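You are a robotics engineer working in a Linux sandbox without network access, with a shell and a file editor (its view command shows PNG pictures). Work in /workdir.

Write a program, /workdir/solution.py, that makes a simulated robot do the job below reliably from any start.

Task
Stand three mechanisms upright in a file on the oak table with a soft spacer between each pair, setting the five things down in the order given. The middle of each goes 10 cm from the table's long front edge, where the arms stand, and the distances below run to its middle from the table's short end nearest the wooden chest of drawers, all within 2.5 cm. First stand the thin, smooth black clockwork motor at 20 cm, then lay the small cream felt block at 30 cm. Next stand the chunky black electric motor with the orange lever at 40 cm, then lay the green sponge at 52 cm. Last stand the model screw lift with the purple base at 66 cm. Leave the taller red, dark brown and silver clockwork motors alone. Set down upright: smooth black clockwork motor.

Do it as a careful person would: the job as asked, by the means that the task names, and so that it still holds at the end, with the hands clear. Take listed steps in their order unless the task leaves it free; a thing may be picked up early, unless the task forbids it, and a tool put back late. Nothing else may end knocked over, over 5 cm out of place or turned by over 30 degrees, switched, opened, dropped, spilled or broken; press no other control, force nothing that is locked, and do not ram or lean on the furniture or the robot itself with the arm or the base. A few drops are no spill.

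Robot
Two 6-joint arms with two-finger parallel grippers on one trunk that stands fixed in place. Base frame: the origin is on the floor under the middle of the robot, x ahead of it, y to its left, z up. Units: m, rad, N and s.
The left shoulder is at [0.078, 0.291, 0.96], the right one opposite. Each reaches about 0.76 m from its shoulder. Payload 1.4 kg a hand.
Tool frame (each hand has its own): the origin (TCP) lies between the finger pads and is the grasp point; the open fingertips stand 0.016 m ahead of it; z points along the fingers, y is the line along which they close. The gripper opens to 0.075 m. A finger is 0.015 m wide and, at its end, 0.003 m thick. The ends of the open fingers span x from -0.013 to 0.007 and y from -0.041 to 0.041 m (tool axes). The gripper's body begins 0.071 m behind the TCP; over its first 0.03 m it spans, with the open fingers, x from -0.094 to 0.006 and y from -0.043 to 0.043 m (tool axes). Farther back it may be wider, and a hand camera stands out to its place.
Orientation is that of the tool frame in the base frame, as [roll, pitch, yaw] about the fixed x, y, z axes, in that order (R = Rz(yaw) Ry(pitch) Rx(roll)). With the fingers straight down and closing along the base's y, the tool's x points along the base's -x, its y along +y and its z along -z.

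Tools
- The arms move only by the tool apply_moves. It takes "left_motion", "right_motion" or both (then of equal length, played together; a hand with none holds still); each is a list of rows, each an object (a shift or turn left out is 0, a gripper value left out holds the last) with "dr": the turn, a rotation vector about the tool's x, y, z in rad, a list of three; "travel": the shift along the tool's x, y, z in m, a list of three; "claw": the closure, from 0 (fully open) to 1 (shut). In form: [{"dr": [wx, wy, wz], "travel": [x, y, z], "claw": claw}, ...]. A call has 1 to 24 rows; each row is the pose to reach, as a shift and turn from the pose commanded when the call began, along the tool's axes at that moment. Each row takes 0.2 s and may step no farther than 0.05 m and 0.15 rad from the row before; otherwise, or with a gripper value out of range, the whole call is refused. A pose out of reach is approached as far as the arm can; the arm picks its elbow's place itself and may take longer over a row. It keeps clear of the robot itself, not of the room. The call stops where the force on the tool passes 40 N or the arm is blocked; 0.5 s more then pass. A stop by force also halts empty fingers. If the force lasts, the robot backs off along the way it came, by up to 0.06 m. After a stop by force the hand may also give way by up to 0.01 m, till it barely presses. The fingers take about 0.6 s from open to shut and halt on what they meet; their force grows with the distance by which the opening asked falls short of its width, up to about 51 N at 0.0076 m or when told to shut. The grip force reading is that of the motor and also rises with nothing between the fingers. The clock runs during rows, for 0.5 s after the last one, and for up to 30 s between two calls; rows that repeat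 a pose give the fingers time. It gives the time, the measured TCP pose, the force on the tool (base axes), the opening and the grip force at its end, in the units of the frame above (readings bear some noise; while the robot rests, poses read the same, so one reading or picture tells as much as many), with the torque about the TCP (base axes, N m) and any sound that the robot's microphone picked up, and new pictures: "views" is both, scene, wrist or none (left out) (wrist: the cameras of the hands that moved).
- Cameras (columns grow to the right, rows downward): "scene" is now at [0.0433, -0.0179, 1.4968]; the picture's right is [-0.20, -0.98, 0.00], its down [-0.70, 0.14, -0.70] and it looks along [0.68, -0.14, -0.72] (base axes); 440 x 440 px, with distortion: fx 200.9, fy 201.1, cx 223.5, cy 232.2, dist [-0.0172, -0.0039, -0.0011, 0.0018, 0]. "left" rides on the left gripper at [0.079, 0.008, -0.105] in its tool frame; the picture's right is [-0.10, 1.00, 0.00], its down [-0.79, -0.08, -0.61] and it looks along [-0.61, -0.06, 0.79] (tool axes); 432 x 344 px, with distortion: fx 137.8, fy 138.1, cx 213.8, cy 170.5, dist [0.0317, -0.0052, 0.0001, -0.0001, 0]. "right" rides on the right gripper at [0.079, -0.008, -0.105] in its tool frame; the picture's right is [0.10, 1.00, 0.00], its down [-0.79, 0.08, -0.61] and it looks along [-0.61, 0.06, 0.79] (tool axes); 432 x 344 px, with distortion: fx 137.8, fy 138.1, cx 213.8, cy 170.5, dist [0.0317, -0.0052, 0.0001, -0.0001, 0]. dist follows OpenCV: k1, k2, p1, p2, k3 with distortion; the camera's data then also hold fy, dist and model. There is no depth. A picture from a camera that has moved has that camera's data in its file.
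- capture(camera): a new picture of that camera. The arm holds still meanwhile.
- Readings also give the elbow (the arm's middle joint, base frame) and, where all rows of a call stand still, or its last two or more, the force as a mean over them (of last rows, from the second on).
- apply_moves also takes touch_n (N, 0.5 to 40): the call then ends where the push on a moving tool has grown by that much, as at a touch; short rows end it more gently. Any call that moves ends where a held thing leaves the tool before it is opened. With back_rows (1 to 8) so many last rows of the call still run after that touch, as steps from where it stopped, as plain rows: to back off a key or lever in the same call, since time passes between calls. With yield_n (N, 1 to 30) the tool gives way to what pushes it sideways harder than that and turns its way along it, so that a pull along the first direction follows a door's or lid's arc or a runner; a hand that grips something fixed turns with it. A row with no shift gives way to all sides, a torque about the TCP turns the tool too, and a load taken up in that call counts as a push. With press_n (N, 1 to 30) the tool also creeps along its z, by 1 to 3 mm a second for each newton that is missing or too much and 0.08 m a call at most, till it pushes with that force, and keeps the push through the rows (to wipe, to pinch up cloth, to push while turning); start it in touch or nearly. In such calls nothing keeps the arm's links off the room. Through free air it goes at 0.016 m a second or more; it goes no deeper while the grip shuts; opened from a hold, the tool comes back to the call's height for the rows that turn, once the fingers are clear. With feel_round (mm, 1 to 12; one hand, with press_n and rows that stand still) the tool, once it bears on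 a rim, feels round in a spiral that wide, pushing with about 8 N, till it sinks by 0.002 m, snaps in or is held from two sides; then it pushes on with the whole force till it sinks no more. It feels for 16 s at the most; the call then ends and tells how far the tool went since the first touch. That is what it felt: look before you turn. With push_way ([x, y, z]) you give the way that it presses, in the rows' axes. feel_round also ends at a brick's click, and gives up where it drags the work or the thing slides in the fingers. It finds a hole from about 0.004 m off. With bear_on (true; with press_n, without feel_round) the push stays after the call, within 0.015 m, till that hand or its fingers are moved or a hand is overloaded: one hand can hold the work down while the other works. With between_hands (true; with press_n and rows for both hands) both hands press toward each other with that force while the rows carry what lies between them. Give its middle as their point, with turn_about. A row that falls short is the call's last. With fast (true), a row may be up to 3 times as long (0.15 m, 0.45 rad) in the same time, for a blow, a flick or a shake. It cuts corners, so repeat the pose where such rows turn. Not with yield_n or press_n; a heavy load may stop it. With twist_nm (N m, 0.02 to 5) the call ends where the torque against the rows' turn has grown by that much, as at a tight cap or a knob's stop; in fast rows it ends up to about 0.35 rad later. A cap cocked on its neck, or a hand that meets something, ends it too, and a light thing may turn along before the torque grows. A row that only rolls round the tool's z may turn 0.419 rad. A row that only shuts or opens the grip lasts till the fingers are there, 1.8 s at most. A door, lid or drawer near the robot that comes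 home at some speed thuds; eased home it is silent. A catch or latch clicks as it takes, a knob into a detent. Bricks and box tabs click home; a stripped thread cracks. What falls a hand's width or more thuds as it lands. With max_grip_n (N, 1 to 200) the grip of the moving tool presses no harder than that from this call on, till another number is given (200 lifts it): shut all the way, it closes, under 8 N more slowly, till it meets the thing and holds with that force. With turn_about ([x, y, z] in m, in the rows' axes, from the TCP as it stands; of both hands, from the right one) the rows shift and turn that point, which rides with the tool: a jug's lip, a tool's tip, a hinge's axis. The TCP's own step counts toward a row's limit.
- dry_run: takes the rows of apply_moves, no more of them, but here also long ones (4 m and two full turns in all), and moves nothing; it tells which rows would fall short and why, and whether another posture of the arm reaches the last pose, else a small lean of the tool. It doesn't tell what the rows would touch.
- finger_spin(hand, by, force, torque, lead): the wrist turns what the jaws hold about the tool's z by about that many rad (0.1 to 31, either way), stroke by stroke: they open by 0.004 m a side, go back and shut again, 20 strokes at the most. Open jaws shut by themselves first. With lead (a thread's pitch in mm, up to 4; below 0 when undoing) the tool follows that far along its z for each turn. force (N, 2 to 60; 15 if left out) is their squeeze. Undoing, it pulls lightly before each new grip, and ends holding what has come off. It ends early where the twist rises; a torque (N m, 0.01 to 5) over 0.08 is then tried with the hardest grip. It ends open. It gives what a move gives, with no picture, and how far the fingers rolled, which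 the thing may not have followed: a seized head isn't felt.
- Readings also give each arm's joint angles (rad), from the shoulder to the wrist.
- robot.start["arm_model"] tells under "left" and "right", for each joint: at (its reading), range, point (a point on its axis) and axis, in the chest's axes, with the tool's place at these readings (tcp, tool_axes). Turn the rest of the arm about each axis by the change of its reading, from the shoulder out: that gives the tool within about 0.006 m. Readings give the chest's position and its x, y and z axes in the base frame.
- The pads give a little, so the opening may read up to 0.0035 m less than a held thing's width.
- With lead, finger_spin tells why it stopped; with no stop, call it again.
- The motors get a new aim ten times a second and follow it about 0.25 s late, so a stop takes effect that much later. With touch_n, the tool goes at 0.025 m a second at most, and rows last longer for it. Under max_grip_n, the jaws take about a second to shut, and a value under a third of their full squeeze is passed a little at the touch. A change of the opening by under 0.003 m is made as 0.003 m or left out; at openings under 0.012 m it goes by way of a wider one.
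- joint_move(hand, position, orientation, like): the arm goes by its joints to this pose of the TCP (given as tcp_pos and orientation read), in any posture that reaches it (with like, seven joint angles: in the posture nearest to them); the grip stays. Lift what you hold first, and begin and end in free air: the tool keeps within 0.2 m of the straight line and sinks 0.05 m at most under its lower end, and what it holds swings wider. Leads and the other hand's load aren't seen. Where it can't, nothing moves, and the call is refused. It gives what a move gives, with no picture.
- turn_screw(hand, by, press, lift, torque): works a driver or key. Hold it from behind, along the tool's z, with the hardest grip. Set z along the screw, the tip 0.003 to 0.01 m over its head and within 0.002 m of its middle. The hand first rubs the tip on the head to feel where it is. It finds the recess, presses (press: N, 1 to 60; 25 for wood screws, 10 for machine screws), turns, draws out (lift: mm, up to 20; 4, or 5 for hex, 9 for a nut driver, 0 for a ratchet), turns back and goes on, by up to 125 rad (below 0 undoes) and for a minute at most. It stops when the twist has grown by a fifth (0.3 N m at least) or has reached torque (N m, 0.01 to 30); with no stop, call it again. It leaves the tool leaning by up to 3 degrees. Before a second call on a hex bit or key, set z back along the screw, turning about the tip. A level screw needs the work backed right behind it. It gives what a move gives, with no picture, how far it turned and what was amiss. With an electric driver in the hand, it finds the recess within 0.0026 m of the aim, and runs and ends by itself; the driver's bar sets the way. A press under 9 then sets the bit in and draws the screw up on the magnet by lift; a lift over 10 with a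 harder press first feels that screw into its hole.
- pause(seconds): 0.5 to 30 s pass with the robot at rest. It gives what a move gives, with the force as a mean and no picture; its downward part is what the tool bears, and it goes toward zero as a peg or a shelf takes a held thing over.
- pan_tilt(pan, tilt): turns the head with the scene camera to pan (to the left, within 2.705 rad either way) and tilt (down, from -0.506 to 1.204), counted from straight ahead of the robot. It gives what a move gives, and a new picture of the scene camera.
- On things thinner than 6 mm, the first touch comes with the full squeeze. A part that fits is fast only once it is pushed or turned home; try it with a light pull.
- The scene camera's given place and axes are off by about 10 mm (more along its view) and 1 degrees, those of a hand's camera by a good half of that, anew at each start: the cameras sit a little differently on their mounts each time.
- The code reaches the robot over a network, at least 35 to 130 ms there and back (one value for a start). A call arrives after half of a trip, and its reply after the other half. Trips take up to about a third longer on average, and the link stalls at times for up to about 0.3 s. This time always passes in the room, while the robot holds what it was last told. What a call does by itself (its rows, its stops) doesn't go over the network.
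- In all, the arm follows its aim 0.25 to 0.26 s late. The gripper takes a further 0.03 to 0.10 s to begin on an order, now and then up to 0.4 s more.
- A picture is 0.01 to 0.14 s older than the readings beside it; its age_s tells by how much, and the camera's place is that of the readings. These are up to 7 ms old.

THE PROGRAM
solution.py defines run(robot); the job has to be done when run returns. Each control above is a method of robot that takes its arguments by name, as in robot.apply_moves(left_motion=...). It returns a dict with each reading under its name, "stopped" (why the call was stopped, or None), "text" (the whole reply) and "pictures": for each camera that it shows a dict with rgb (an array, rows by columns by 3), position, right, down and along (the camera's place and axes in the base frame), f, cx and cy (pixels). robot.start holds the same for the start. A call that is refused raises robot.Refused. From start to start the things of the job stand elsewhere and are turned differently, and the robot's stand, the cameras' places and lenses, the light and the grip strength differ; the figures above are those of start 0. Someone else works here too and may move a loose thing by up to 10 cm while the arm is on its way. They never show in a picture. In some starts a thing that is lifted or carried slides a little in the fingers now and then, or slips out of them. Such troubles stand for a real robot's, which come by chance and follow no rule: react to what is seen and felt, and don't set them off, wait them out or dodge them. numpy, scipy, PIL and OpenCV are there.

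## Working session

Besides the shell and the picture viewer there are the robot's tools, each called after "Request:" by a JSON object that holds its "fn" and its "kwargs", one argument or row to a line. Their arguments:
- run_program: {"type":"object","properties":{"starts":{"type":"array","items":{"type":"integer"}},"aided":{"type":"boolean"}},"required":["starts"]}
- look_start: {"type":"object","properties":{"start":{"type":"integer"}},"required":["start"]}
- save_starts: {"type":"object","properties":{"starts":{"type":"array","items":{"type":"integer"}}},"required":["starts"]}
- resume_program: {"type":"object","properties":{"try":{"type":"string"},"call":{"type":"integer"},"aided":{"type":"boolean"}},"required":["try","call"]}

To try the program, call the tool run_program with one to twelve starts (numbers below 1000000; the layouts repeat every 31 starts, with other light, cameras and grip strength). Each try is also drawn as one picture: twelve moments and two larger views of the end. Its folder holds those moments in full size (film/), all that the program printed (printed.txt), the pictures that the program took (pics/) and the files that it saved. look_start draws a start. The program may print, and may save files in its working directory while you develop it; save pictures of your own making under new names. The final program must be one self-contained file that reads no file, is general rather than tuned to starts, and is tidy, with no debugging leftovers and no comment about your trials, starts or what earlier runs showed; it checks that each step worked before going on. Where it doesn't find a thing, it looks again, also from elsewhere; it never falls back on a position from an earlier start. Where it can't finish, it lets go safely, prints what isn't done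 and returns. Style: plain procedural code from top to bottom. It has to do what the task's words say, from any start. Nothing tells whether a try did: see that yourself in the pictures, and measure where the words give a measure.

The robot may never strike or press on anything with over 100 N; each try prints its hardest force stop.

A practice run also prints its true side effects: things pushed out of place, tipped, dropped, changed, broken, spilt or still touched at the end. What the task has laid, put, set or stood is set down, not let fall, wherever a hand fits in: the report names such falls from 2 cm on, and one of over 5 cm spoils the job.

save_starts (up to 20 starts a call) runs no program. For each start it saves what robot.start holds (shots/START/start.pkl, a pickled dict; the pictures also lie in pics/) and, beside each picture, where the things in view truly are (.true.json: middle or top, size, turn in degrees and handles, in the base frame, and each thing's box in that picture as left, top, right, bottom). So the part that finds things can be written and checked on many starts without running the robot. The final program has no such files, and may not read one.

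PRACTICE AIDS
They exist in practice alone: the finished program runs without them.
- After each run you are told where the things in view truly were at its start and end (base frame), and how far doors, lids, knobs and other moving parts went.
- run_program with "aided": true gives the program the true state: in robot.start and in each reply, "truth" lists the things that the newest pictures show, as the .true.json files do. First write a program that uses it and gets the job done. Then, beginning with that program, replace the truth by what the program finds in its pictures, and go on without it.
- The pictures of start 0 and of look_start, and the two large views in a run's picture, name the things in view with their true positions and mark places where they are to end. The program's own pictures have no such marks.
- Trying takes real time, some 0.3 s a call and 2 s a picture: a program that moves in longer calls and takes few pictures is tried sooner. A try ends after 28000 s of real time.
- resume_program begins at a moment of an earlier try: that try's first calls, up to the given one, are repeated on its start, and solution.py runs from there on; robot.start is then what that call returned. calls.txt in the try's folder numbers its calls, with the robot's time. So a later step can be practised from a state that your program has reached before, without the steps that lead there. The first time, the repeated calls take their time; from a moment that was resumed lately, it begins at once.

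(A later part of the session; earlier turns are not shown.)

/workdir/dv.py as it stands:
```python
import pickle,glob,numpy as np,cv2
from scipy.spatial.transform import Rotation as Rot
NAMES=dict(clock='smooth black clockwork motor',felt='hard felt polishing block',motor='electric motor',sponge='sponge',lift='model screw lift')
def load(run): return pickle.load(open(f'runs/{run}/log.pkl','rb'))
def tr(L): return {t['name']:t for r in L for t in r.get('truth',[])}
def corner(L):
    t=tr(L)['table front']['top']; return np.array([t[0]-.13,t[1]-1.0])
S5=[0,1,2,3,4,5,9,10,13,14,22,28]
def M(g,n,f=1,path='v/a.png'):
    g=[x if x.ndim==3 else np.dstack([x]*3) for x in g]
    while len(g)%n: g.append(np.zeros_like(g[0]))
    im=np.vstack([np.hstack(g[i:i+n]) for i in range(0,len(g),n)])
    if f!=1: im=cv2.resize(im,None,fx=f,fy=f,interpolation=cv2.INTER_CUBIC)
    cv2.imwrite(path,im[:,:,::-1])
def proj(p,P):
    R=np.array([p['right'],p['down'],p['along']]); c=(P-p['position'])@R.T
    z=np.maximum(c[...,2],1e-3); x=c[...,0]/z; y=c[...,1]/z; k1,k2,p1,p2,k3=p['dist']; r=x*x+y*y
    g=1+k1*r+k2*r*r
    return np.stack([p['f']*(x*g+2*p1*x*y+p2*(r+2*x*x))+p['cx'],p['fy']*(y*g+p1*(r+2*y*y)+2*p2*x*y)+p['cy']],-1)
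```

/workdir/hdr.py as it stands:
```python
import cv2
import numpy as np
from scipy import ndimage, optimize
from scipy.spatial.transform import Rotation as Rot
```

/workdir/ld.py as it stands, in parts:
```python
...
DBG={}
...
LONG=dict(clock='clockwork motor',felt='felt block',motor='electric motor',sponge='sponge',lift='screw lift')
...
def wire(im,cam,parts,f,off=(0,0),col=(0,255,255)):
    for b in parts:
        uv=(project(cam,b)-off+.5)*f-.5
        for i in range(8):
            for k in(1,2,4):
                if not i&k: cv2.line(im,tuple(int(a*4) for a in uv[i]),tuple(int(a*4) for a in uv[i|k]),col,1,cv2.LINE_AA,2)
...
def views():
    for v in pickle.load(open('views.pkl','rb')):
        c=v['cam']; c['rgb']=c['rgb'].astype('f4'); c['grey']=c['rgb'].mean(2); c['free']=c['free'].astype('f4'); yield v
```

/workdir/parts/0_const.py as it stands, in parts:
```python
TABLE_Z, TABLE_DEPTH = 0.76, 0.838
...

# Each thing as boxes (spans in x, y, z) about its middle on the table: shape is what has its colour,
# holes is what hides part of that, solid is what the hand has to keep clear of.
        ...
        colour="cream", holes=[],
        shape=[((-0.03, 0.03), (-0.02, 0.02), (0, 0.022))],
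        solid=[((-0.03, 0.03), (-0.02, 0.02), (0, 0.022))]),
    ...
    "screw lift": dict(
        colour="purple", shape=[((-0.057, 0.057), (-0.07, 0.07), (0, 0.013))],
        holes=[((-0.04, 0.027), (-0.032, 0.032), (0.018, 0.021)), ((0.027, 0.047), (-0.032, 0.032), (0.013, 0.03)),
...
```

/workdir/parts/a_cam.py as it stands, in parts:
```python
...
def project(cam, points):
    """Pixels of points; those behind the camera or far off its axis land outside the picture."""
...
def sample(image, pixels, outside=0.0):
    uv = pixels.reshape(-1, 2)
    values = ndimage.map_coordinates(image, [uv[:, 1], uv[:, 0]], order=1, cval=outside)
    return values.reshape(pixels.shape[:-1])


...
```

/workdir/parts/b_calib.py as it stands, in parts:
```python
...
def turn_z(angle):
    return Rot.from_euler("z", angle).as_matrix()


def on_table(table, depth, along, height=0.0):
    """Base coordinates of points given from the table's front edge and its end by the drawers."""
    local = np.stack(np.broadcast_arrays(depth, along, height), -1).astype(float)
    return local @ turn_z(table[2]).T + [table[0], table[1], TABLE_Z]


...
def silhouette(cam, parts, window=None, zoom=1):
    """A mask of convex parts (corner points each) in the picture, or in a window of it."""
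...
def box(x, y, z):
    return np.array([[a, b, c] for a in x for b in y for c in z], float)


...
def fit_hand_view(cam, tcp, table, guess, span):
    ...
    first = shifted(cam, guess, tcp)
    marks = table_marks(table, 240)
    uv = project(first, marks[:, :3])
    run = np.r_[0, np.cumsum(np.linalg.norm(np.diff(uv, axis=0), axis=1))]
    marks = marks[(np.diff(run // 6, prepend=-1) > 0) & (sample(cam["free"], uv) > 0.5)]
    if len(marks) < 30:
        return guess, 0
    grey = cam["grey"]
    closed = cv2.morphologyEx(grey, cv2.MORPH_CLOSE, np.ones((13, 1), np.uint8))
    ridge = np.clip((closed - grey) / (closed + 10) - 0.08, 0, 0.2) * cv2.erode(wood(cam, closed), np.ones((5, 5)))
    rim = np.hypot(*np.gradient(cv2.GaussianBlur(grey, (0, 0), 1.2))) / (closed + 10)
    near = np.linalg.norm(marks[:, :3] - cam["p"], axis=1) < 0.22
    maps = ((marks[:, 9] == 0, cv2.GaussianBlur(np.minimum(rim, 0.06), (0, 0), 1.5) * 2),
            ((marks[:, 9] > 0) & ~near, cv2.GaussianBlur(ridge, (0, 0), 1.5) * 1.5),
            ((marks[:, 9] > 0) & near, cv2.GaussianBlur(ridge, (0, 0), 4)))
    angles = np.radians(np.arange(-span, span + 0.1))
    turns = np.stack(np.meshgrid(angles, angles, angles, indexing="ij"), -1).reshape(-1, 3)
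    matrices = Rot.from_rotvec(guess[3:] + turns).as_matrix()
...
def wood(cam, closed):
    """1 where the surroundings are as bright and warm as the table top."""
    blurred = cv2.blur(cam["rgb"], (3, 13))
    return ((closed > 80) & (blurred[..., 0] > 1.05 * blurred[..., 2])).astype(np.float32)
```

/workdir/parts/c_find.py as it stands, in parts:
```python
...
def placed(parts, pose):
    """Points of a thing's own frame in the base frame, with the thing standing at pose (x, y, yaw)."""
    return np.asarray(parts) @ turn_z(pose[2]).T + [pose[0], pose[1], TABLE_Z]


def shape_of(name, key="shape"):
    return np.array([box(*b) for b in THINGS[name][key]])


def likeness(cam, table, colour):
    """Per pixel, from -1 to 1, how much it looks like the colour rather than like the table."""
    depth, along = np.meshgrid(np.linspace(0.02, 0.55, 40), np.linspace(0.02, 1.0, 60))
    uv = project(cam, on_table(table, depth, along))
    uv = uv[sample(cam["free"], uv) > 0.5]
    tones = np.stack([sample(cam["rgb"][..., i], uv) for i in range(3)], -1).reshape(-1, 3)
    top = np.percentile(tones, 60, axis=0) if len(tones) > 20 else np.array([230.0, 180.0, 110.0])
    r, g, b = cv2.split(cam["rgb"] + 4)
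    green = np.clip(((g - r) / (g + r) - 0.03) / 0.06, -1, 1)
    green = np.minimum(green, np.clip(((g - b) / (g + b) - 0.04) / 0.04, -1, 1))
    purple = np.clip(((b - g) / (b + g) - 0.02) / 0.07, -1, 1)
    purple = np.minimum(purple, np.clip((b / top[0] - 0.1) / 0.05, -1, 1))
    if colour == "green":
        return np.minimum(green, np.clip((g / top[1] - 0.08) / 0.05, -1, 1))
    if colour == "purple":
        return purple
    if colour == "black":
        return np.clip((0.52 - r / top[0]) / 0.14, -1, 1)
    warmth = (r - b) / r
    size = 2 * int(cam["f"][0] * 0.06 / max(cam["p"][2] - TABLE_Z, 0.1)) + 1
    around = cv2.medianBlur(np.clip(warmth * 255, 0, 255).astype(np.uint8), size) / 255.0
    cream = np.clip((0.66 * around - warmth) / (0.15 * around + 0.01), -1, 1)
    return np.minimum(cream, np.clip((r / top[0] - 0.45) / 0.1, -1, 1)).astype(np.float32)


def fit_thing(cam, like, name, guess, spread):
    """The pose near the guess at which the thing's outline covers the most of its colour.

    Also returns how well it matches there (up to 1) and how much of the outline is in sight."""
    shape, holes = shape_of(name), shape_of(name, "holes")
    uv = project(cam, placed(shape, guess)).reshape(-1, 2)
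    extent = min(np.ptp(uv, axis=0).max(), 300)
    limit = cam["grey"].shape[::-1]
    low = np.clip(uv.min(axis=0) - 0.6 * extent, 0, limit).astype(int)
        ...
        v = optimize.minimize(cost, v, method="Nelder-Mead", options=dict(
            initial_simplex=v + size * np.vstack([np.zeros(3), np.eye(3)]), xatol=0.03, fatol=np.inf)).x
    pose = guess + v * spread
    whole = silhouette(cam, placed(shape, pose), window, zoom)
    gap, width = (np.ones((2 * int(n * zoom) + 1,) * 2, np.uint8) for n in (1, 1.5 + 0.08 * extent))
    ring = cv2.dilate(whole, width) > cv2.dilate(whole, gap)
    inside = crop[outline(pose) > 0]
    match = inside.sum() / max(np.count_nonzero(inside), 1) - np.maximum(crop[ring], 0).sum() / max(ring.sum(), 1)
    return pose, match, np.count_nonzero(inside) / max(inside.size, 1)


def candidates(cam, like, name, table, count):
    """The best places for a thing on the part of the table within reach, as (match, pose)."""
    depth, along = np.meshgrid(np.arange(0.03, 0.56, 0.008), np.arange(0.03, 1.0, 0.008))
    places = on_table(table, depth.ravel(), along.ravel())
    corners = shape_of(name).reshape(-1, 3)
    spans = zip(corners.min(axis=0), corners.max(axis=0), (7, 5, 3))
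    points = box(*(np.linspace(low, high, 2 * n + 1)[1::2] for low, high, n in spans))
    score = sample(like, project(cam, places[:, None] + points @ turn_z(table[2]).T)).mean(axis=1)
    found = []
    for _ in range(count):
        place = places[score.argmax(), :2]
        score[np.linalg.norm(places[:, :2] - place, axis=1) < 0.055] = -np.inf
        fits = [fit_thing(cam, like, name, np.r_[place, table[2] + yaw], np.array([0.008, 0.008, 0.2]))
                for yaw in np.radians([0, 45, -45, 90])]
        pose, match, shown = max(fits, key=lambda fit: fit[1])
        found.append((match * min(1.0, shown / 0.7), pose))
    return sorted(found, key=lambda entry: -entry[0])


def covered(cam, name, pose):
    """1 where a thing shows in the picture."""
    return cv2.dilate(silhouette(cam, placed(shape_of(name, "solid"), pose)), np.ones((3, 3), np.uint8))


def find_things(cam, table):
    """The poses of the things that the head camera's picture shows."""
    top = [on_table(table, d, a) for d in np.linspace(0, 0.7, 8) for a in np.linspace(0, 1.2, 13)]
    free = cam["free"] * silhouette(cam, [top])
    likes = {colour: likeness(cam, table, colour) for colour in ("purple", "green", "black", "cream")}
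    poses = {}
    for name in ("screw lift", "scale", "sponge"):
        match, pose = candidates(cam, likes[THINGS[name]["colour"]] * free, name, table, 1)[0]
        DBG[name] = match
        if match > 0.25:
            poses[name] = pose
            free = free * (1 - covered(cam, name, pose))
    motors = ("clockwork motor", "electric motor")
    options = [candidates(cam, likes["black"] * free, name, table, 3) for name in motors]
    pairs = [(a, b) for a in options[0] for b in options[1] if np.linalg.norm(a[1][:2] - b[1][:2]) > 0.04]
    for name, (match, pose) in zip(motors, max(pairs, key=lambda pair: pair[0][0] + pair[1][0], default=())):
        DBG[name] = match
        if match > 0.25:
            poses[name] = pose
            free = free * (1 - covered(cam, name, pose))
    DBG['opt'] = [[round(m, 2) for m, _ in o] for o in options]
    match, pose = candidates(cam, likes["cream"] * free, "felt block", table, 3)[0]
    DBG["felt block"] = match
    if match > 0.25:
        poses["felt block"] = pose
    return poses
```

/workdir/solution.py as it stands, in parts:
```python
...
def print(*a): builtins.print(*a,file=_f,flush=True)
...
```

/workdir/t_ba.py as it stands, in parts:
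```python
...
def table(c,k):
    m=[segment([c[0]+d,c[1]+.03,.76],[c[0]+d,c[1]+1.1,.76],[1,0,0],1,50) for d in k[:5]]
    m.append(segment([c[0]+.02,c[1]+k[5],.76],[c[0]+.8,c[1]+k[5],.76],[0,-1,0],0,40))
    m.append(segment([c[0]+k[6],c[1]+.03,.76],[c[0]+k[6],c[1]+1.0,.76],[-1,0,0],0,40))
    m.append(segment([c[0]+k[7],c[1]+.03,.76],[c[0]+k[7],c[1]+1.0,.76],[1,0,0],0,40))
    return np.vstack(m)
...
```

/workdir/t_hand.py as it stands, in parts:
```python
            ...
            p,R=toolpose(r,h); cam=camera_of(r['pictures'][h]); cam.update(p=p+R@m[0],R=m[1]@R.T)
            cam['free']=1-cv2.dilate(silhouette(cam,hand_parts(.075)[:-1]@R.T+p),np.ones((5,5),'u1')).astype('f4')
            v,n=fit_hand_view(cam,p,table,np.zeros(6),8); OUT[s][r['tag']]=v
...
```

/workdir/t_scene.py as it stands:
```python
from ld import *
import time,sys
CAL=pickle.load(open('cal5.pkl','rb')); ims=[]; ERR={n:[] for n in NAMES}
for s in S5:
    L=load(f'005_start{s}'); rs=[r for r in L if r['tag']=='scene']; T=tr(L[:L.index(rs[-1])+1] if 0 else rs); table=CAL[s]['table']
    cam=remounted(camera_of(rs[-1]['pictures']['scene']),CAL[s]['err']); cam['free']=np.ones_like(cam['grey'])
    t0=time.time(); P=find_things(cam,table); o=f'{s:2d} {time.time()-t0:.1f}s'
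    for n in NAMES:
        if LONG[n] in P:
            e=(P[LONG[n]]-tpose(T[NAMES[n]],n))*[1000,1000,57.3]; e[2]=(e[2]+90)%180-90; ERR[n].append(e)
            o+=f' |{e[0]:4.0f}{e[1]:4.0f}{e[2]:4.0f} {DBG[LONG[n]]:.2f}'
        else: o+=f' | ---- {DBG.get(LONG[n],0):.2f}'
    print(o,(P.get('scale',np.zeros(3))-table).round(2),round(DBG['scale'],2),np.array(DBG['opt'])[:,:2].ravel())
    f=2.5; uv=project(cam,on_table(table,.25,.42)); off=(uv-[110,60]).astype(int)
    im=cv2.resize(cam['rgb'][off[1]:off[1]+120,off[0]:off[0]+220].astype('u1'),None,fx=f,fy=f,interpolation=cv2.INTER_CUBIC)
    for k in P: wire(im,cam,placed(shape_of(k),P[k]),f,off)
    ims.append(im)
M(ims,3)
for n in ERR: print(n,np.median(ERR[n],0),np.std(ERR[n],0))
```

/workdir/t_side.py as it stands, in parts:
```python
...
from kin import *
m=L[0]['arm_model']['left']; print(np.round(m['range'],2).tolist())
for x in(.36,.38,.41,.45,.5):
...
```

```bash
cd /workdir; python - <<'E'
s=open('/workdir/parts/c_find.py').read()
a=s.index("    r, g, b = cv2.split"); b=s.index("def fit_thing")
s=s[:a]+'''    r, g, b = cv2.split(cam["rgb"] + 4)
    level = r / max(top[0], 1.85 * top[2])
    magenta = (r + b) / (2 * g)
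    if colour == "green":
        tests = [(0.86 - magenta) / 0.06, (g / r - 0.93) / 0.06, (level - 0.08) / 0.04]
    elif colour == "purple":
        tests = [(magenta - 1.08) / 0.06, (b / g - 0.95) / 0.08, (level - 0.16) / 0.06]
    elif colour == "black":
        tests = [np.maximum((0.52 - level) / 0.12, np.minimum((b / g - 0.81) / 0.06, (0.8 - level) / 0.1))]
    else:
        size = 2 * int(cam["f"][0] * 0.06 / max(cam["p"][2] - TABLE_Z, 0.1)) + 1
        around = np.maximum(cv2.medianBlur(cam["rgb"][..., 2].astype(np.uint8), size) + 4.0, 0.85 * top[2])
        felt = np.minimum(1.25 * top[2] + 0.5 * around, 259)
        around = np.minimum(around, felt - 24)
        tests = [(b - (around + felt) / 2) / (felt - around) * 4, (1.08 - magenta) / 0.04, (b / g - 0.73) / 0.05]
    return np.clip(np.min(tests, axis=0), -1, 1).astype(np.float32)


'''+s[b:]
s=s.replace("spans = zip(corners.min(axis=0), corners.max(axis=0), (7, 5, 3))","spans = zip(corners.min(axis=0), corners.max(axis=0), (7, 5, 2))")
open('/workdir/parts/c_find.py','w').write(s)
s=open('/workdir/parts/0_const.py').read()
s=s.replace("shape=[((-0.03, 0.03), (-0.02, 0.02), (0, 0.022))]","shape=[((-0.03, 0.03), (-0.02, 0.02), (0.021, 0.022))]")
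s=s.replace("shape=[((-0.057, 0.057), (-0.07, 0.07), (0, 0.013))]","shape=[((-0.057, 0.057), (-0.07, 0.07), (0.012, 0.013))]")
open('/workdir/parts/0_const.py','w').write(s)
E
python t_scene.py
```

```text
 0 1.2s |  -1  -1  -1 0.56 | 342 524   5 0.60 |  -0   1  -1 0.76 |   7  -1  -2 0.78 |   1   1   0 0.69 [0.39 0.11 0.  ] 0.85 [0.61 0.6  0.76 0.76]
 1 1.2s |  -5  -2  -5 0.43 |   0   0  -3 0.68 |   1   1   1 0.68 |   5  -0   0 0.84 |  -0   1  -0 0.75 [0.39 0.11 0.  ] 0.88 [0.6  0.54 0.68 0.  ]
 2 1.2s | ---- 0.18 |   4  -1  -3 0.81 |  -1   1   1 0.75 |   6   1   0 0.77 |  -1   1  -0 0.76 [ 0.39  0.11 -0.  ] 0.74 [0.63 0.18 0.75 0.22]
 3 1.2s |   1  -2   1 0.74 |   2  -1  -1 0.76 |  -2   1  -0 0.88 |   6  -0   1 0.91 |  -2   0   0 0.69 [0.39 0.11 0.  ] 0.91 [0.74 0.74 0.88 0.36]
 4 1.2s |  -4  -0  -1 0.64 |   0  -1  -1 0.77 |   0   1   0 0.69 |   4   0   0 0.80 |   1   1  -0 0.58 [0.39 0.11 0.  ] 0.86 [0.64 0.63 0.69 0.69]
 5 1.2s |  -4  -1  -1 0.48 |   1   1   1 0.71 |  -5   0   1 0.80 |   4   1   2 0.88 |  -0   0   0 0.61 [0.39 0.11 0.01] 0.91 [0.63 0.62 0.8  0.8 ]
 9 1.2s |  -6   0  -2 0.67 |   2   1  -0 0.65 |  -3   1   0 0.81 |   4  -0   1 0.89 |  -1   2  -1 0.66 [0.39 0.11 0.  ] 0.9 [0.67 0.67 0.81 0.81]
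10 1.2s |   4  -2  -1 0.83 | 346 555  19 0.75 |  -5   1   2 0.86 |   7  -0  -1 0.73 |  -1   1  -1 0.74 [ 0.39  0.11 -0.  ] 0.88 [0.83 0.82 0.86 0.43]
13 1.2s |   3  -2  -0 0.68 |   2   0  -0 0.56 |  -4   1  -1 0.78 |   5  -2   1 0.87 |  -0   1  -1 0.72 [0.39 0.11 0.01] 0.8 [0.68 0.67 0.78 0.21]
14 1.2s |  -8  -2  -5 0.57 |   0   0   1 0.76 |   1   2   0 0.81 |   2   2   1 0.92 |  -1   1  -0 0.76 [ 0.39  0.11 -0.  ] 0.9 [0.58 0.58 0.81 0.76]
22 1.2s |   5  -0  -0 0.67 |   1   1  -2 0.70 |  -1   2   0 0.64 |   2  -1   2 0.86 |  -0   2  -0 0.41 [ 0.39  0.11 -0.01] 0.81 [0.67 0.67 0.64 0.17]
28 1.2s |   2  -2   1 0.46 |   3   2   1 0.65 |  -3   3   0 0.77 |   9   1   0 0.77 |   1   3  -0 0.62 [0.39 0.11 0.01] 0.77 [0.66 0.46 0.77 0.13]
clock [-0.7259 -1.5831 -0.6987] [4.1575 0.8038 1.9515]
felt [ 1.7306  0.494  -0.1133] [127.6956 201.2038   5.7665]
motor [-1.8426  1.1746  0.2339] [1.9482 0.5728 0.6056]
sponge [ 5.2398 -0.0344  0.749 ] [1.9395 0.9715 1.1118]
lift [-0.4241  1.1916 -0.3724] [0.7633 0.6555 0.4883]
```

```bash
cd /workdir; python - <<'E'
from ld import *
ims=[]; V=list(views())
for s in (2,28,1,5,14,9):
    v=[v for v in V if v['s']==s and v['tag']=='scene'][-1]; cam=v['cam']; table=v['table']
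    uv=project(cam,placed([[0,0,.04]],v['T']['clock']))[0]; off=(uv-[22,24]).astype(int); cr=lambda a:cv2.resize(a[off[1]:off[1]+48,off[0]:off[0]+44],None,fx=6,fy=6,interpolation=cv2.INTER_LINEAR)
    a=cr(cam['rgb']).astype('u1'); b=((cr(likeness(cam,table,'black'))+1)*127).astype('u1'); b=np.dstack([b]*3)
    wire(b,cam,placed(shape_of('clockwork motor')[:2],v['T']['clock']),6,off,(255,0,0)); ims.append(np.vstack([a,b]))
M(ims,6)
E
```

```text
(no output)
```

View /workdir/v/a.png

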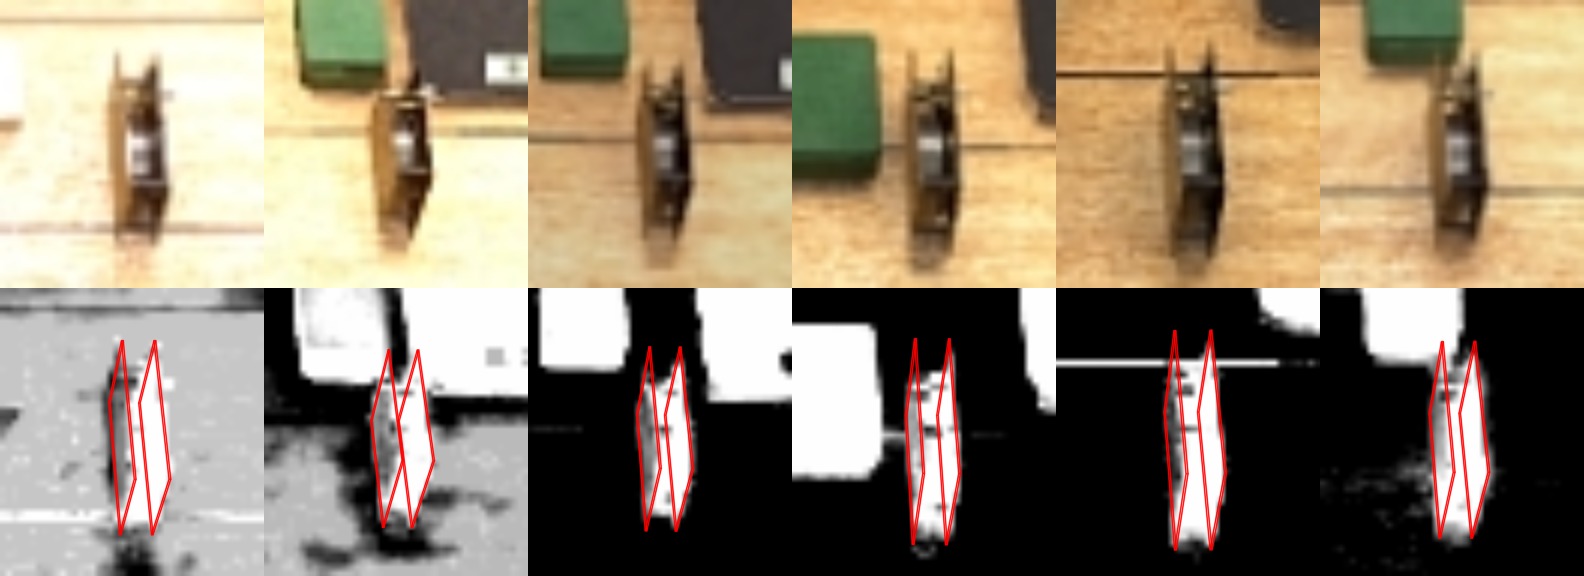

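```bash
cd /workdir; python - <<'E'
s=open('/workdir/parts/c_find.py').read()
s=s.replace("np.maximum((0.52 - level) / 0.12, np.minimum((b / g - 0.81) / 0.06, (0.8 - level) / 0.1))","np.maximum((0.57 - level) / 0.13, np.minimum((b / g - 0.81) / 0.06, (0.82 - r / top[0]) / 0.1))")
s=s.replace('''    return pose, match, np.count_nonzero''','''    if THINGS[name]["colour"] == "cream":     # glare is as bright as felt, but has no shaded side
        grey = cv2.resize(cam["grey"][low[1]:high[1], low[0]:high[0]], None, fx=zoom, fy=zoom)
        side = silhouette(cam, placed(shape_of(name, "solid"), pose), window, zoom) > whole
        if side.sum() > 0.1 * whole.sum() > 0:
            match *= np.clip((0.95 - np.percentile(grey[side], 35) / np.median(grey[whole > 0])) / 0.12, 0, 1)
    return pose, match, np.count_nonzero''')
s=s.replace('"felt block", table, 3)','"felt block", table, 8)')
s=s.replace('''        fits = [fit_thing(cam, like, name, np.r_[place, table[2] + yaw], np.array([0.008, 0.008, 0.2]))
                for yaw in np.radians([0, 45, -45, 90])]
''','''        fits = [fit_thing(cam, like, name, np.r_[place, table[2] + yaw], np.array([0.008, 0.008, 0.2]))
                for yaw in np.radians([0, 45, -45, 90])]
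''')
open('/workdir/parts/c_find.py','w').write(s)
E
python t_scene.py
cat > t_hfit.py <<'E'
from ld import *
import sys
ims=[]; E={n:[] for n in NAMES}; rng=np.random.default_rng(0)
for v in views():
    if v['tag']=='scene': continue
    cam=v['cam']; n=v['tag']; name=LONG[n]
    like=likeness(cam,v['table'],THINGS[name]['colour'])*cam['free']
    for o in NAMES:
        if o!=n and THINGS[LONG[o]]['colour']!='cream': like=like*(1-covered(cam,LONG[o],v['T'][o])*(1-covered(cam,name,v['T'][n])))
    p,m,sh=fit_thing(cam,like,name,v['T'][n]+rng.normal(0,[.005,.006,.04]),np.array([.006,.006,.06]))
    E[n].append(f"{(p-v['T'][n])[0]*1000:3.0f}{(p-v['T'][n])[1]*1000:3.0f}{(p-v['T'][n])[2]*57:3.0f} {m:.1f}")
    if n in sys.argv and len(E[n])<=6:
        uv=project(cam,placed([[0,0,.03]],p))[0]; w=70; off=np.clip(uv-w,0,[432-2*w,344-2*w]).astype(int); cr=lambda a:cv2.resize(a[off[1]:off[1]+2*w,off[0]:off[0]+2*w],None,fx=2,fy=2)
        a=cr(cam['rgb']).astype('u1'); b=np.dstack([((cr(like)+1)*127).astype('u1')]*3); wire(b,cam,placed(shape_of(name)[:2],p),2,off,(255,0,0)); ims.append((n,np.vstack([a[::-1,::-1],b[::-1,::-1]])))
for i,s in enumerate(S5): print(f'{s:2d}',' |'.join(E[n][i] for n in NAMES))
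if ims: M([b for a,b in sorted(ims,key=lambda x:x[0])],6)
E
python t_hfit.py clock motor
```

```text
 0 1.5s |  -2  -0  -1 0.71 |   1  -0  -0 0.62 |  -1   1  -1 0.84 |   7  -1  -2 0.78 |   1   1   0 0.69 [0.39 0.11 0.  ] 0.87 [0.71 0.66 0.84 0.84]
 1 1.5s |  -4  -0  -2 0.52 |   0   0  -3 0.68 |  -1   1   0 0.76 |   5  -0   0 0.84 |  -0   1  -0 0.75 [0.39 0.11 0.  ] 0.89 [0.6  0.6  0.76 0.  ]
 2 1.5s |  -8  -0  -2 0.57 |   4  -1  -3 0.81 |  -2   2   0 0.76 |   6   1   0 0.77 |  -1   1  -0 0.76 [ 0.39  0.11 -0.01] 0.89 [0.6  0.6  0.76 0.76]
 3 1.5s |  -1  -0   1 0.83 |   2  -1  -1 0.76 |  -2   1  -1 0.91 |   6  -0   1 0.91 |  -2   0   0 0.69 [0.39 0.11 0.  ] 0.85 [0.83 0.76 0.91 0.9 ]
 4 1.5s |  -3  -0   0 0.79 |   0  -1  -1 0.77 |  -1   1  -0 0.78 |   4   0   0 0.80 |   1   1  -0 0.58 [0.39 0.11 0.  ] 0.89 [0.79 0.77 0.78 0.78]
 5 1.4s |  -8  -0  -0 0.61 |   1   1   1 0.71 |  -5   1   1 0.84 |   4   1   2 0.88 |  -0   0   0 0.61 [0.39 0.11 0.  ] 0.91 [0.65 0.64 0.84 0.84]
 9 1.4s |  -3   0  -1 0.77 |   2   1  -0 0.65 |  -4   1  -1 0.87 |   4  -0   1 0.89 |  -1   2  -1 0.66 [0.39 0.11 0.  ] 0.9 [0.77 0.76 0.87 0.86]
10 1.4s |   3  -1  -0 0.88 | 346 555  19 0.75 |  -5   1   1 0.91 |   7  -0  -1 0.73 |  -1   1  -1 0.74 [0.39 0.11 0.  ] 0.84 [0.88 0.87 0.91 0.91]
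13 1.4s |   2  -1   0 0.80 |   2   0  -0 0.56 |  -4   1  -0 0.84 |   5  -2   1 0.87 |  -0   1  -1 0.72 [0.39 0.11 0.01] 0.77 [0.8  0.78 0.84 0.83]
14 1.5s | -12  -0  -4 0.64 |   0   0   1 0.76 |   1   2  -1 0.85 |   2   2   1 0.92 |  -1   1  -0 0.76 [ 0.39  0.11 -0.01] 0.91 [0.64 0.63 0.85 0.85]
22 1.5s |   4   0   1 0.78 |   1   1  -2 0.70 |  -0   2   0 0.72 |   2  -1   2 0.86 |  -0   2  -0 0.41 [ 0.39  0.11 -0.01] 0.81 [0.78 0.78 0.72 0.27]
28 1.4s |  -1   1  -0 0.58 |   3   2   1 0.65 |  -5   2   0 0.82 |   9   0   0 0.77 |   1   3  -0 0.62 [0.39 0.11 0.01] 0.79 [0.68 0.67 0.82 0.82]
clock [-2.2115 -0.0676 -0.3852] [4.6827 0.4845 1.2286]
felt [ 1.4189  0.393  -0.206 ] [ 95.2268 153.4186   5.6654]
motor [-2.2924  1.0464 -0.006 ] [1.981  0.5871 0.5531]
sponge [ 5.2542 -0.0344  0.749 ] [1.9535 0.9261 1.1126]
lift [-0.4241  1.1916 -0.3724] [0.7633 0.6555 0.4883]
 0  -5  1  1 0.7 |  2 -4  1 0.8 |  0  2 -1 0.8 |  3  0  0 1.0 | -0  0 -0 0.8
 1  -3 -2  1 0.8 |  2 -0  1 0.8 | -2  1  1 0.8 |  2 -0  0 0.9 | -0 -0  1 0.8
 2  -2  7  0 0.8 |  2 -4  0 0.8 |  1 -3  1 0.8 |  3  6  0 0.9 | -0 -0 -1 0.7
 3  -3 -3 -2 0.7 |  2 -3  1 0.8 | -3  1  2 0.8 |  3 -2  0 0.9 |  2 -1  1 0.7
 4  -4  1  1 0.8 |  1-10  1 0.9 | -2 -3 -0 0.8 |  2  0  1 0.9 |  0  3 -0 0.8
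 5  -9  3  1 0.8 |  2  2 -0 0.8 | -6  4  1 0.8 |  2  6  0 0.9 |  0  1 -1 0.7
 9  -5  2 -1 0.8 |  1  3 -2 0.7 | -1  6  1 0.8 |  5 -1  2 0.7 |  1 -1 -0 0.6
10  -5 -2 -0 0.7 |  3 -4  1 0.8 | -7 -1  0 0.8 |  3  1 -0 0.9 |  2 -0  0 0.9
13  -2  0  2 0.6 |  2 -8 -1 0.8 | -4 -5  1 0.8 |  1  5  0 0.9 | -1  1 -0 0.9
14  -3  0  0 0.8 |  1  5 -1 0.7 | -4  3 -0 0.8 |  3  5  0 0.9 |  2 -4  0 0.7
22  -4 -1  0 0.7 |  3 -4  0 0.7 | -1 -4  1 0.8 |  1 -0 -0 0.9 | -2 -3 -1 0.7
28  -3 -2  0 0.6 |  2 -4  1 0.7 | -8 -2 -0 0.8 |  3 -0  1 0.8 | -1 -0 -1 0.8
```

View /workdir/v/a.png

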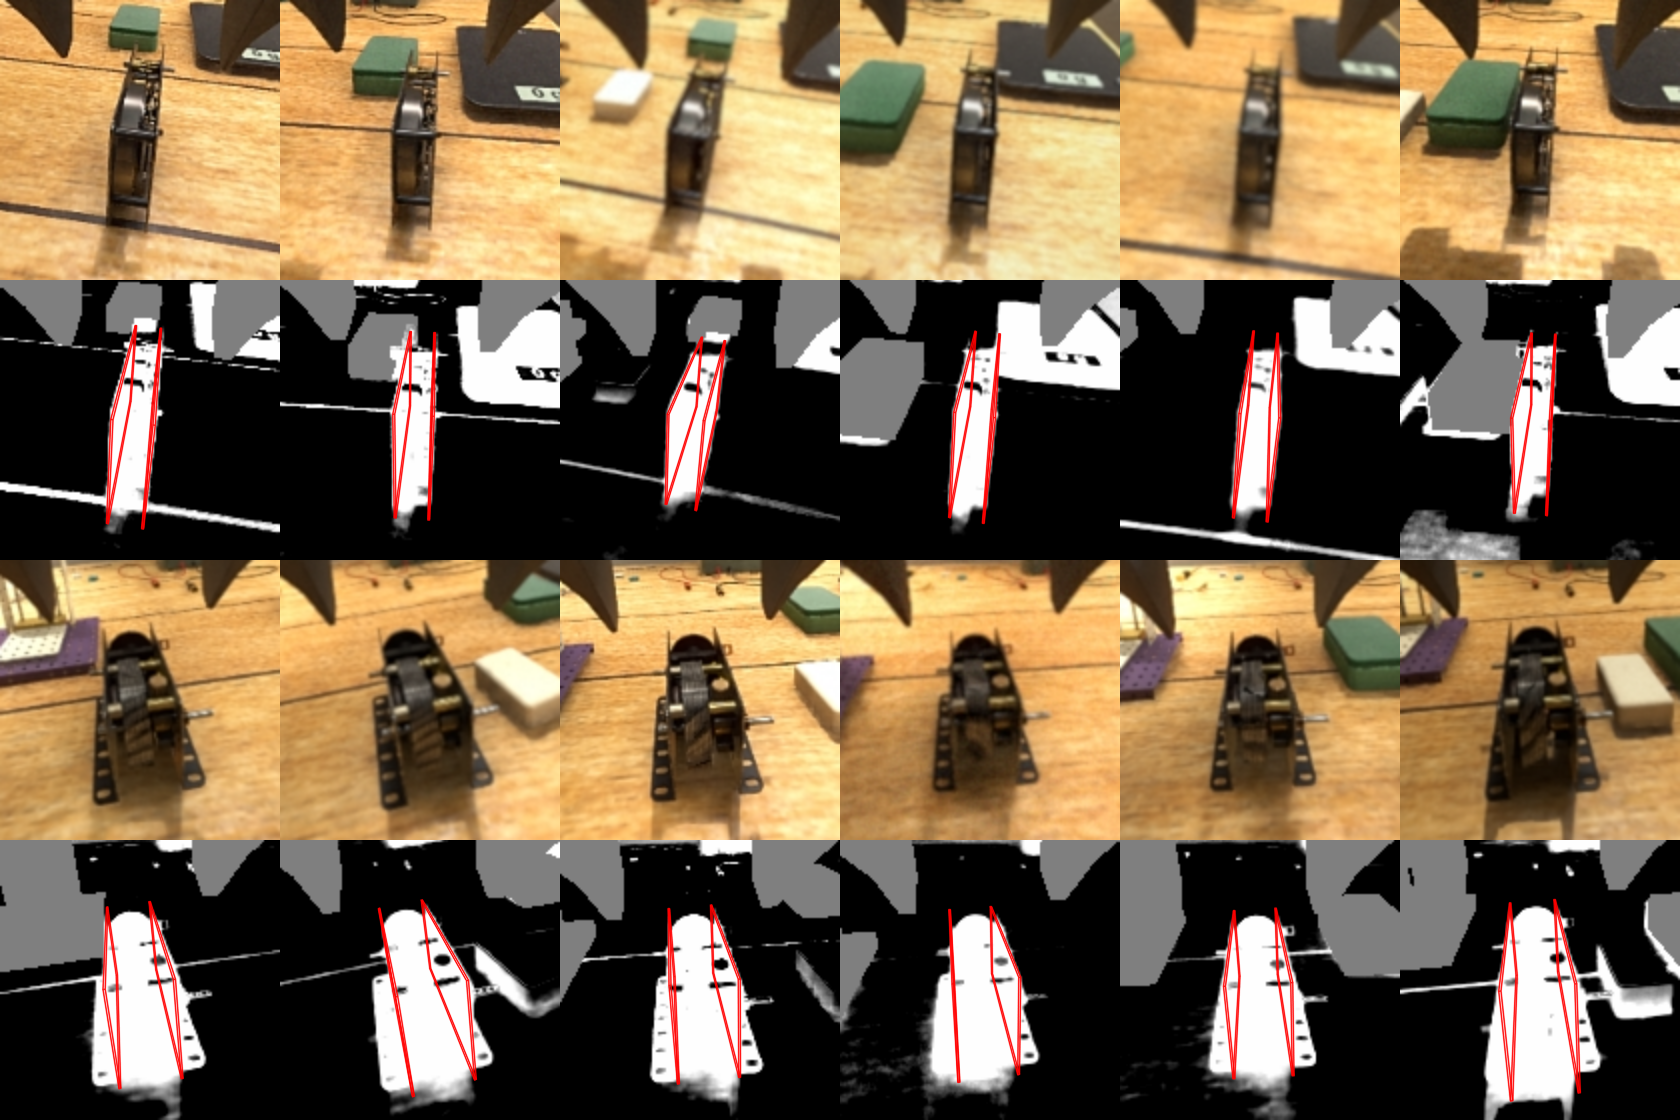

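```bash
cd /workdir
python - <<'E'
from ld import *
L=load('005_start14')
for r in L:
    if r['tag']=='sponge': print(repr(r['stopped']), r['text'][:500]); print([k for k in r])
print({k:v for k,v in L[0]['arm_model']['left'].items() if k in('at','tcp')}, [k for k in L[0] if 'chest' in k or 'head' in k])
E
python - <<'E'
s=open('/workdir/parts/0_const.py').read()
a=s.index("# Each thing as boxes")
s=s[:a]+'''PAD = np.array([-0.004, 0.0, 0.004])              # the middle of the pads' contact

# What is to be set down, in order, with its distance from the table's end.
FILE = (("clockwork motor", 0.20), ("felt block", 0.30), ("electric motor", 0.40), ("sponge", 0.52),
        ("screw lift", 0.66))
FILE_DEPTH, TOLERANCE = 0.10, 0.025

# Each thing as boxes (spans in x, y, z) about its middle on the table: shape is what has its colour,
# holes is what hides part of that, solid is what the hand has to keep clear of.
# Grips are (x, y, turn of the hand in degrees, width), best first; tips is the fingertips' height.
THINGS = {
    "clockwork motor": dict(
        colour="black", holes=[],
        shape=[((-0.051, 0.047), (-0.0105, -0.0095), (0, 0.076)), ((-0.051, 0.047), (0.0095, 0.0105), (0, 0.076)),
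               ((-0.05, 0.032), (-0.01, 0.01), (0.002, 0.07))],
        solid=[((-0.051, 0.051), (-0.011, 0.011), (0, 0.076)), ((0.017, 0.021), (-0.02, 0.02), (0.068, 0.072)),
               ((0.047, 0.062), (-0.012, 0.0), (0.01, 0.046))],
        grips=[(-0.012, 0, 0, 0.021), (-0.02, 0, 0, 0.021), (-0.012, 0, 180, 0.021)],
        tips=0.044, tilts=range(0, 51, 5), squeeze=200),
    "felt block": dict(
        colour="cream", holes=[],
        shape=[((-0.03, 0.03), (-0.02, 0.02), (0.021, 0.022))],
        solid=[((-0.03, 0.03), (-0.02, 0.02), (0, 0.022))],
        grips=[(x, 0, turn, 0.04) for x in (0, -0.012, 0.012) for turn in (0, 180)]
        + [(0, 0, turn, 0.06) for turn in (90, -90)],
        tips=0.005, tilts=range(0, 51, 5), squeeze=25),
    "electric motor": dict(
        colour="black", holes=[],
        shape=[((-0.05, 0.041), (-0.0175, -0.0165), (0, 0.064)), ((-0.05, 0.041), (0.0165, 0.0175), (0, 0.064)),
               ((-0.044, 0.043), (-0.017, 0.017), (0.008, 0.056)), ((-0.05, 0.041), (-0.031, 0.031), (0, 0.002))],
        solid=[((-0.047, 0.056), (-0.018, 0.018), (0, 0.064)), ((-0.047, 0.043), (-0.033, 0.033), (0, 0.003)),
               ((-0.03, -0.026), (-0.045, 0.027), (0.03, 0.034)), ((0.038, 0.052), (-0.036, 0), (0.034, 0.046))],
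        grips=[(-0.008, 0, 0, 0.035), (-0.008, 0, 180, 0.035)],
        tips=0.04, tilts=range(0, 51, 5), squeeze=200),
    "sponge": dict(
        colour="green", holes=[],
        shape=[((-0.043, 0.047), (-0.03, 0.03), (0.004, 0.032))],
        solid=[((-0.045, 0.045), (-0.03, 0.03), (0, 0.032))],
        grips=[(x, 0, turn + skew, 0.06) for skew in (0, 12, -12) for x in (0, -0.012, 0.012, -0.025, 0.025)
               for turn in (0, 180)],
        tips=0.008, tilts=range(0, 56, 5), squeeze=12),
    "screw lift": dict(
        colour="purple", shape=[((-0.057, 0.057), (-0.07, 0.07), (0.012, 0.013))],
        holes=[((-0.04, 0.027), (-0.032, 0.032), (0.018, 0.021)), ((0.027, 0.047), (-0.032, 0.032), (0.013, 0.03)),
               ((0.0245, 0.0495), (-0.039, -0.038), (0.013, 0.141)), ((0.0245, 0.0495), (0.038, 0.039), (0.013, 0.141))],
        solid=[((-0.057, 0.057), (-0.07, 0.07), (0, 0.013)), ((-0.04, 0.047), (-0.032, 0.032), (0.013, 0.022)),
               ((0.0245, 0.0495), (-0.039, 0.039), (0.013, 0.032)), ((0.0245, 0.0495), (-0.039, 0.039), (0.137, 0.141)),
               ((0.0245, 0.0495), (-0.039, -0.02), (0.013, 0.141)), ((0.0245, 0.0495), (0.02, 0.039), (0.013, 0.141)),
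               ((0.035, 0.039), (-0.002, 0.002), (0.013, 0.141)), ((0.031, 0.043), (-0.035, 0.005), (0.141, 0.178))],
        grips=[(0.038, y, 0, 0.019) for y in (0.0295, -0.0295)],      # an upright together with its guide rod
        tips=0.055, tilts=(68, 64, 60), squeeze=200),
    "scale": dict(
        colour="black", holes=[],
        shape=[((-0.105, 0.105), (-0.08, 0.08), (0, 0.019))],
        solid=[((-0.105, 0.105), (-0.08, 0.08), (0, 0.021))]),
}
'''
open('/workdir/parts/0_const.py','w').write(s)
s=open('/workdir/parts/c_find.py').read()
s=s[:s.index("def candidates")]+'''def candidates(cam, like, name, table, expected, count):
    """The best places for a thing on the part of the table within reach, as (merit, match, pose)."""
    depth, along = np.meshgrid(np.arange(0.03, 0.56, 0.008), np.arange(0.03, 1.0, 0.008))
    places = on_table(table, depth.ravel(), along.ravel())
    corners = shape_of(name).reshape(-1, 3)
    spans = zip(corners.min(axis=0), corners.max(axis=0), (7, 5, 2))
    points = box(*(np.linspace(low, high, 2 * n + 1)[1::2] for low, high, n in spans))
    score = sample(like, project(cam, places[:, None] + points @ turn_z(table[2]).T)).mean(axis=1)
    score -= 0.3 * np.linalg.norm(places[:, :2] - expected[:2], axis=1)
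    found = []
    for _ in range(count):
        place = places[score.argmax(), :2]
        score[np.linalg.norm(places[:, :2] - place, axis=1) < 0.055] = -np.inf
        fits = [fit_thing(cam, like, name, np.r_[place, table[2] + yaw], np.array([0.008, 0.008, 0.2]))
                for yaw in np.radians([0, 45, -45, 90])]
        pose, match, shown = max(fits, key=lambda fit: fit[1])
        match *= min(1.0, shown / 0.7)
        found.append((match - 0.5 * np.linalg.norm(pose[:2] - expected[:2]), match, pose))
    return sorted(found, key=lambda entry: -entry[0])


def covered(cam, name, pose):
    """1 where a thing shows in the picture."""
    return cv2.dilate(silhouette(cam, placed(shape_of(name, "solid"), pose)), np.ones((3, 3), np.uint8))


def find_things(cam, table, expected):
    """The poses of the things that a picture shows. Of look-alikes, the one nearer the expected place wins."""
    top = [on_table(table, d, a) for d in np.linspace(0, 0.7, 8) for a in np.linspace(0, 1.2, 13)]
    free = cam["free"] * silhouette(cam, [top])
    poses = {}
    for names, count in ((["screw lift"], 2), (["scale"], 1), (["sponge"], 2),
                         (["clockwork motor", "electric motor"], 3), (["felt block"], 6)):
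        like = likeness(cam, table, THINGS[names[0]]["colour"]) * free
        options = itertools.product(*(candidates(cam, like, name, table, expected[name], count) for name in names))
        apart = [o for o in options if len(o) == 1 or np.linalg.norm(o[0][2][:2] - o[1][2][:2]) > 0.04]
        for name, (_, match, pose) in zip(names, max(apart, key=lambda o: sum(e[0] for e in o), default=())):
            DBG[name] = match
            if match > 0.28:
                poses[name] = pose
                free = free * (1 - covered(cam, name, pose))
    return poses
'''
open('/workdir/parts/c_find.py','w').write(s)
s=open('/workdir/parts/b_calib.py').read()
s=s.replace("np.ones((13, 1), np.uint8))\n    ridge","np.ones((13, 13), np.uint8))\n    ridge").replace("cv2.blur(cam[\"rgb\"], (3, 13))","cv2.blur(cam[\"rgb\"], (9, 9))")
open('/workdir/parts/b_calib.py','w').write(s)
s=open('/workdir/t_scene.py').read()
s=s.replace("find_things(cam,table)","find_things(cam,table,dict({k:on_table(table,.1,a) for k,a in FILE},scale=on_table(table,.1,.1)))").replace(",np.array(DBG['opt'])[:,:2].ravel()","")
open('/workdir/t_scene.py','w').write(s)
E
sed -i '1i import itertools\n' hdr.py; python t_scene.py | tail -5; sed -i 's/\[:-1\]@R.T/[:-3]@R.T/' t_hand.py; cp cal5.pkl cal5_old.pkl; python t_hand.py >/dev/null; python - <<'E'
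from ld import *
A=pickle.load(open('cal5.pkl','rb'));B=pickle.load(open('cal5_old.pkl','rb'))
D=np.array([A[s][n]-B[s][n] for s in S5 for n in NAMES]); print(np.abs(D).max(0)*([1000]*3+[57]*3), D.std(0)*([1000]*3+[57]*3))
E
```

```text
None time_s: 17.0
left_tcp_pos: [0.1996, 0.6212, 1.0014]
left_orientation: [3.129, 0.009, -2.611]
left_contact_force: [-1.9, -1.9, -0.2]
left_moment: [0.1, 0.07, 0.02]
left_grip_width: 0.075
left_gripper_force: 0.1
left_joint angles: [-1.091, 0.45, 0.0, 1.185, 1.492, 1.576, -0.562]
left_elbow: [0.1222, 0.42, 1.1981]
right_tcp_pos: [0.5827, -0.0054, 0.8781]
right_orientation: [-3.136, 0.744, -3.14]
right_contact_force: [7.6, 3.9, 0.7]
right_moment: [0.03, 0.09, -0.01]
right_grip_width: 0.075
right_gri
['stopped', 'text', 'time_s', 'left_tcp_pos', 'left_orientation', 'left_contact_force', 'left_moment', 'left_grip_width', 'left_gripper_force', 'left_joint angles', 'left_elbow', 'right_tcp_pos', 'right_orientation', 'right_contact_force', 'right_moment', 'right_grip_width', 'right_gripper_force', 'right_joint angles', 'right_elbow', "right joints allow a turn about the tool's z of", 'chest position', 'chest axes', 'head pan, tilt', 'truth', 'pictures', 'tag']
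{'at': [0.37996, 0.01431, 0.0, 1.5975, 1.53449, 1.57673, 0.37786], 'tcp': [0.267, 0.2009, 0.0737]} ['chest position', 'chest axes', 'head pan, tilt']
clock [-4.117  -0.1587 -0.6681] [5.8498 0.4184 1.2673]
felt [ 1.4189  0.3139 -0.1133] [1.0935 0.8759 1.6767]
motor [-4.674   1.1105 -0.2506] [1.8805 0.6051 0.5677]
sponge [1.8657 0.0474 0.3726] [1.8147 0.8398 0.9312]
lift [-0.4241  1.1916 -0.3724] [0.808  0.6357 0.5323]
[2.7387 1.0311 2.7345 0.4298 0.2822 0.8181] [0.416  0.2215 0.4162 0.0761 0.0589 0.1307]
```

```bash
cd /workdir; python - <<'E'
s=open('/workdir/parts/c_find.py').read()
s=s.replace("np.maximum((0.57 - level) / 0.13, np.minimum((b / g - 0.81) / 0.06, (0.82 - r / top[0]) / 0.1))]","np.maximum((0.57 - level) / 0.13, np.minimum((b / g - 0.81) / 0.06, (0.82 - r / top[0]) / 0.1)),\n                 np.maximum(0.3 + (0.53 - level) / 0.35, (b / g - 0.62) / 0.2).clip(0.2)]")
open('/workdir/parts/c_find.py','w').write(s)
E
python t_scene.py | cut -c1-30,52-72 | tail -17 | head -12 | paste - - ;python t_scene.py | tail -5;  python t_hfit.py | cut -c1-18,33-48 | paste - - - ; python - <<'E'
from ld import *
L=load('005_start14')
for r in L:
    if r['tag']=='sponge': print(r['text'][500:1500])
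E
```

```text
 0 1.7s |   1  -0  -1 0.57 |     1  -1 0.74 |   2  	 1 1.9s |  -7  -0  -3 0.48 |     0   0 0.69 |   2  
 2 1.8s | -10  -0  -3 0.53 |     2  -1 0.70 |   2  	 3 1.8s |  -0  -1  -1 0.68 |     1  -1 0.84 |   1  
 4 1.8s |  -5  -0  -1 0.64 |     0  -0 0.70 |   3  	 5 1.7s |  -4  -0  -1 0.53 |     1   0 0.79 |   0  
 9 1.8s |   0   0  -1 0.68 |     2  -0 0.79 |   1  	10 1.7s |   5  -1  -1 0.72 |     1  -0 0.85 |   3  
13 1.7s |   3  -1  -0 0.66 |     1  -0 0.76 |   1  	14 1.6s | -15  -0  -4 0.59 |     2  -1 0.80 |  -1  
22 1.6s |  -3  -0  -1 0.65 |     2  -0 0.65 |  -2  	28 1.6s |   3  -0  -1 0.54 |     2   1 0.75 |   5  
clock [-1.5002 -0.2379 -0.6903] [5.765  0.4375 1.3155]
felt [ 1.4189  0.3139 -0.1133] [1.0935 0.8759 1.6767]
motor [-4.6204  1.1351 -0.2885] [1.8421 0.6113 0.5635]
sponge [1.609  0.0474 0.3726] [1.8162 0.8318 0.8739]
lift [-0.4241  1.1916 -0.3724] [0.808  0.6357 0.5323]
 0   1  1  0 0.7 ||  3  2  1 0.8 |	 1   2 -3 -0 0.7 ||  3  1  1 0.8 |	 2   0  8  0 0.7 ||  4 -3  1 0.7 |
 3   2 -4 -3 0.6 || -1  0  1 0.8 |	 4   1 -0 -1 0.7 ||  3 -3 -0 0.8 |	 5  -2  3 -0 0.7 || -3  3  1 0.7 |
 9   1  2 -0 0.8 ||  3  6  1 0.7 |	10  -2 -2 -0 0.7 || -4 -1  0 0.8 |	13   4  0  2 0.6 || -1 -5  1 0.8 |
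14   2  2  3 0.7 ||  1  3 -0 0.8 |	22   1 -1 -0 0.7 ||  2 -4  1 0.8 |	28   4 -2  0 0.6 || -5 -2 -0 0.8 |
pper_force: 0.0
right_joint angles: [0.588, 0.958, 0.0, 0.941, 0.592, 1.96, 0.456]
right_elbow: [0.2562, -0.1691, 1.112]
right joints allow a turn about the tool's z of: [1.571, -2.443]
chest position: [-0.0, 0.0001, 0.96]
chest axes: [[1.0, 0.0, 0.0], [0.0, 1.0, 0.0], [0.0, 0.0, 1.0]]
head pan, tilt: [0.0, 1.0]
```

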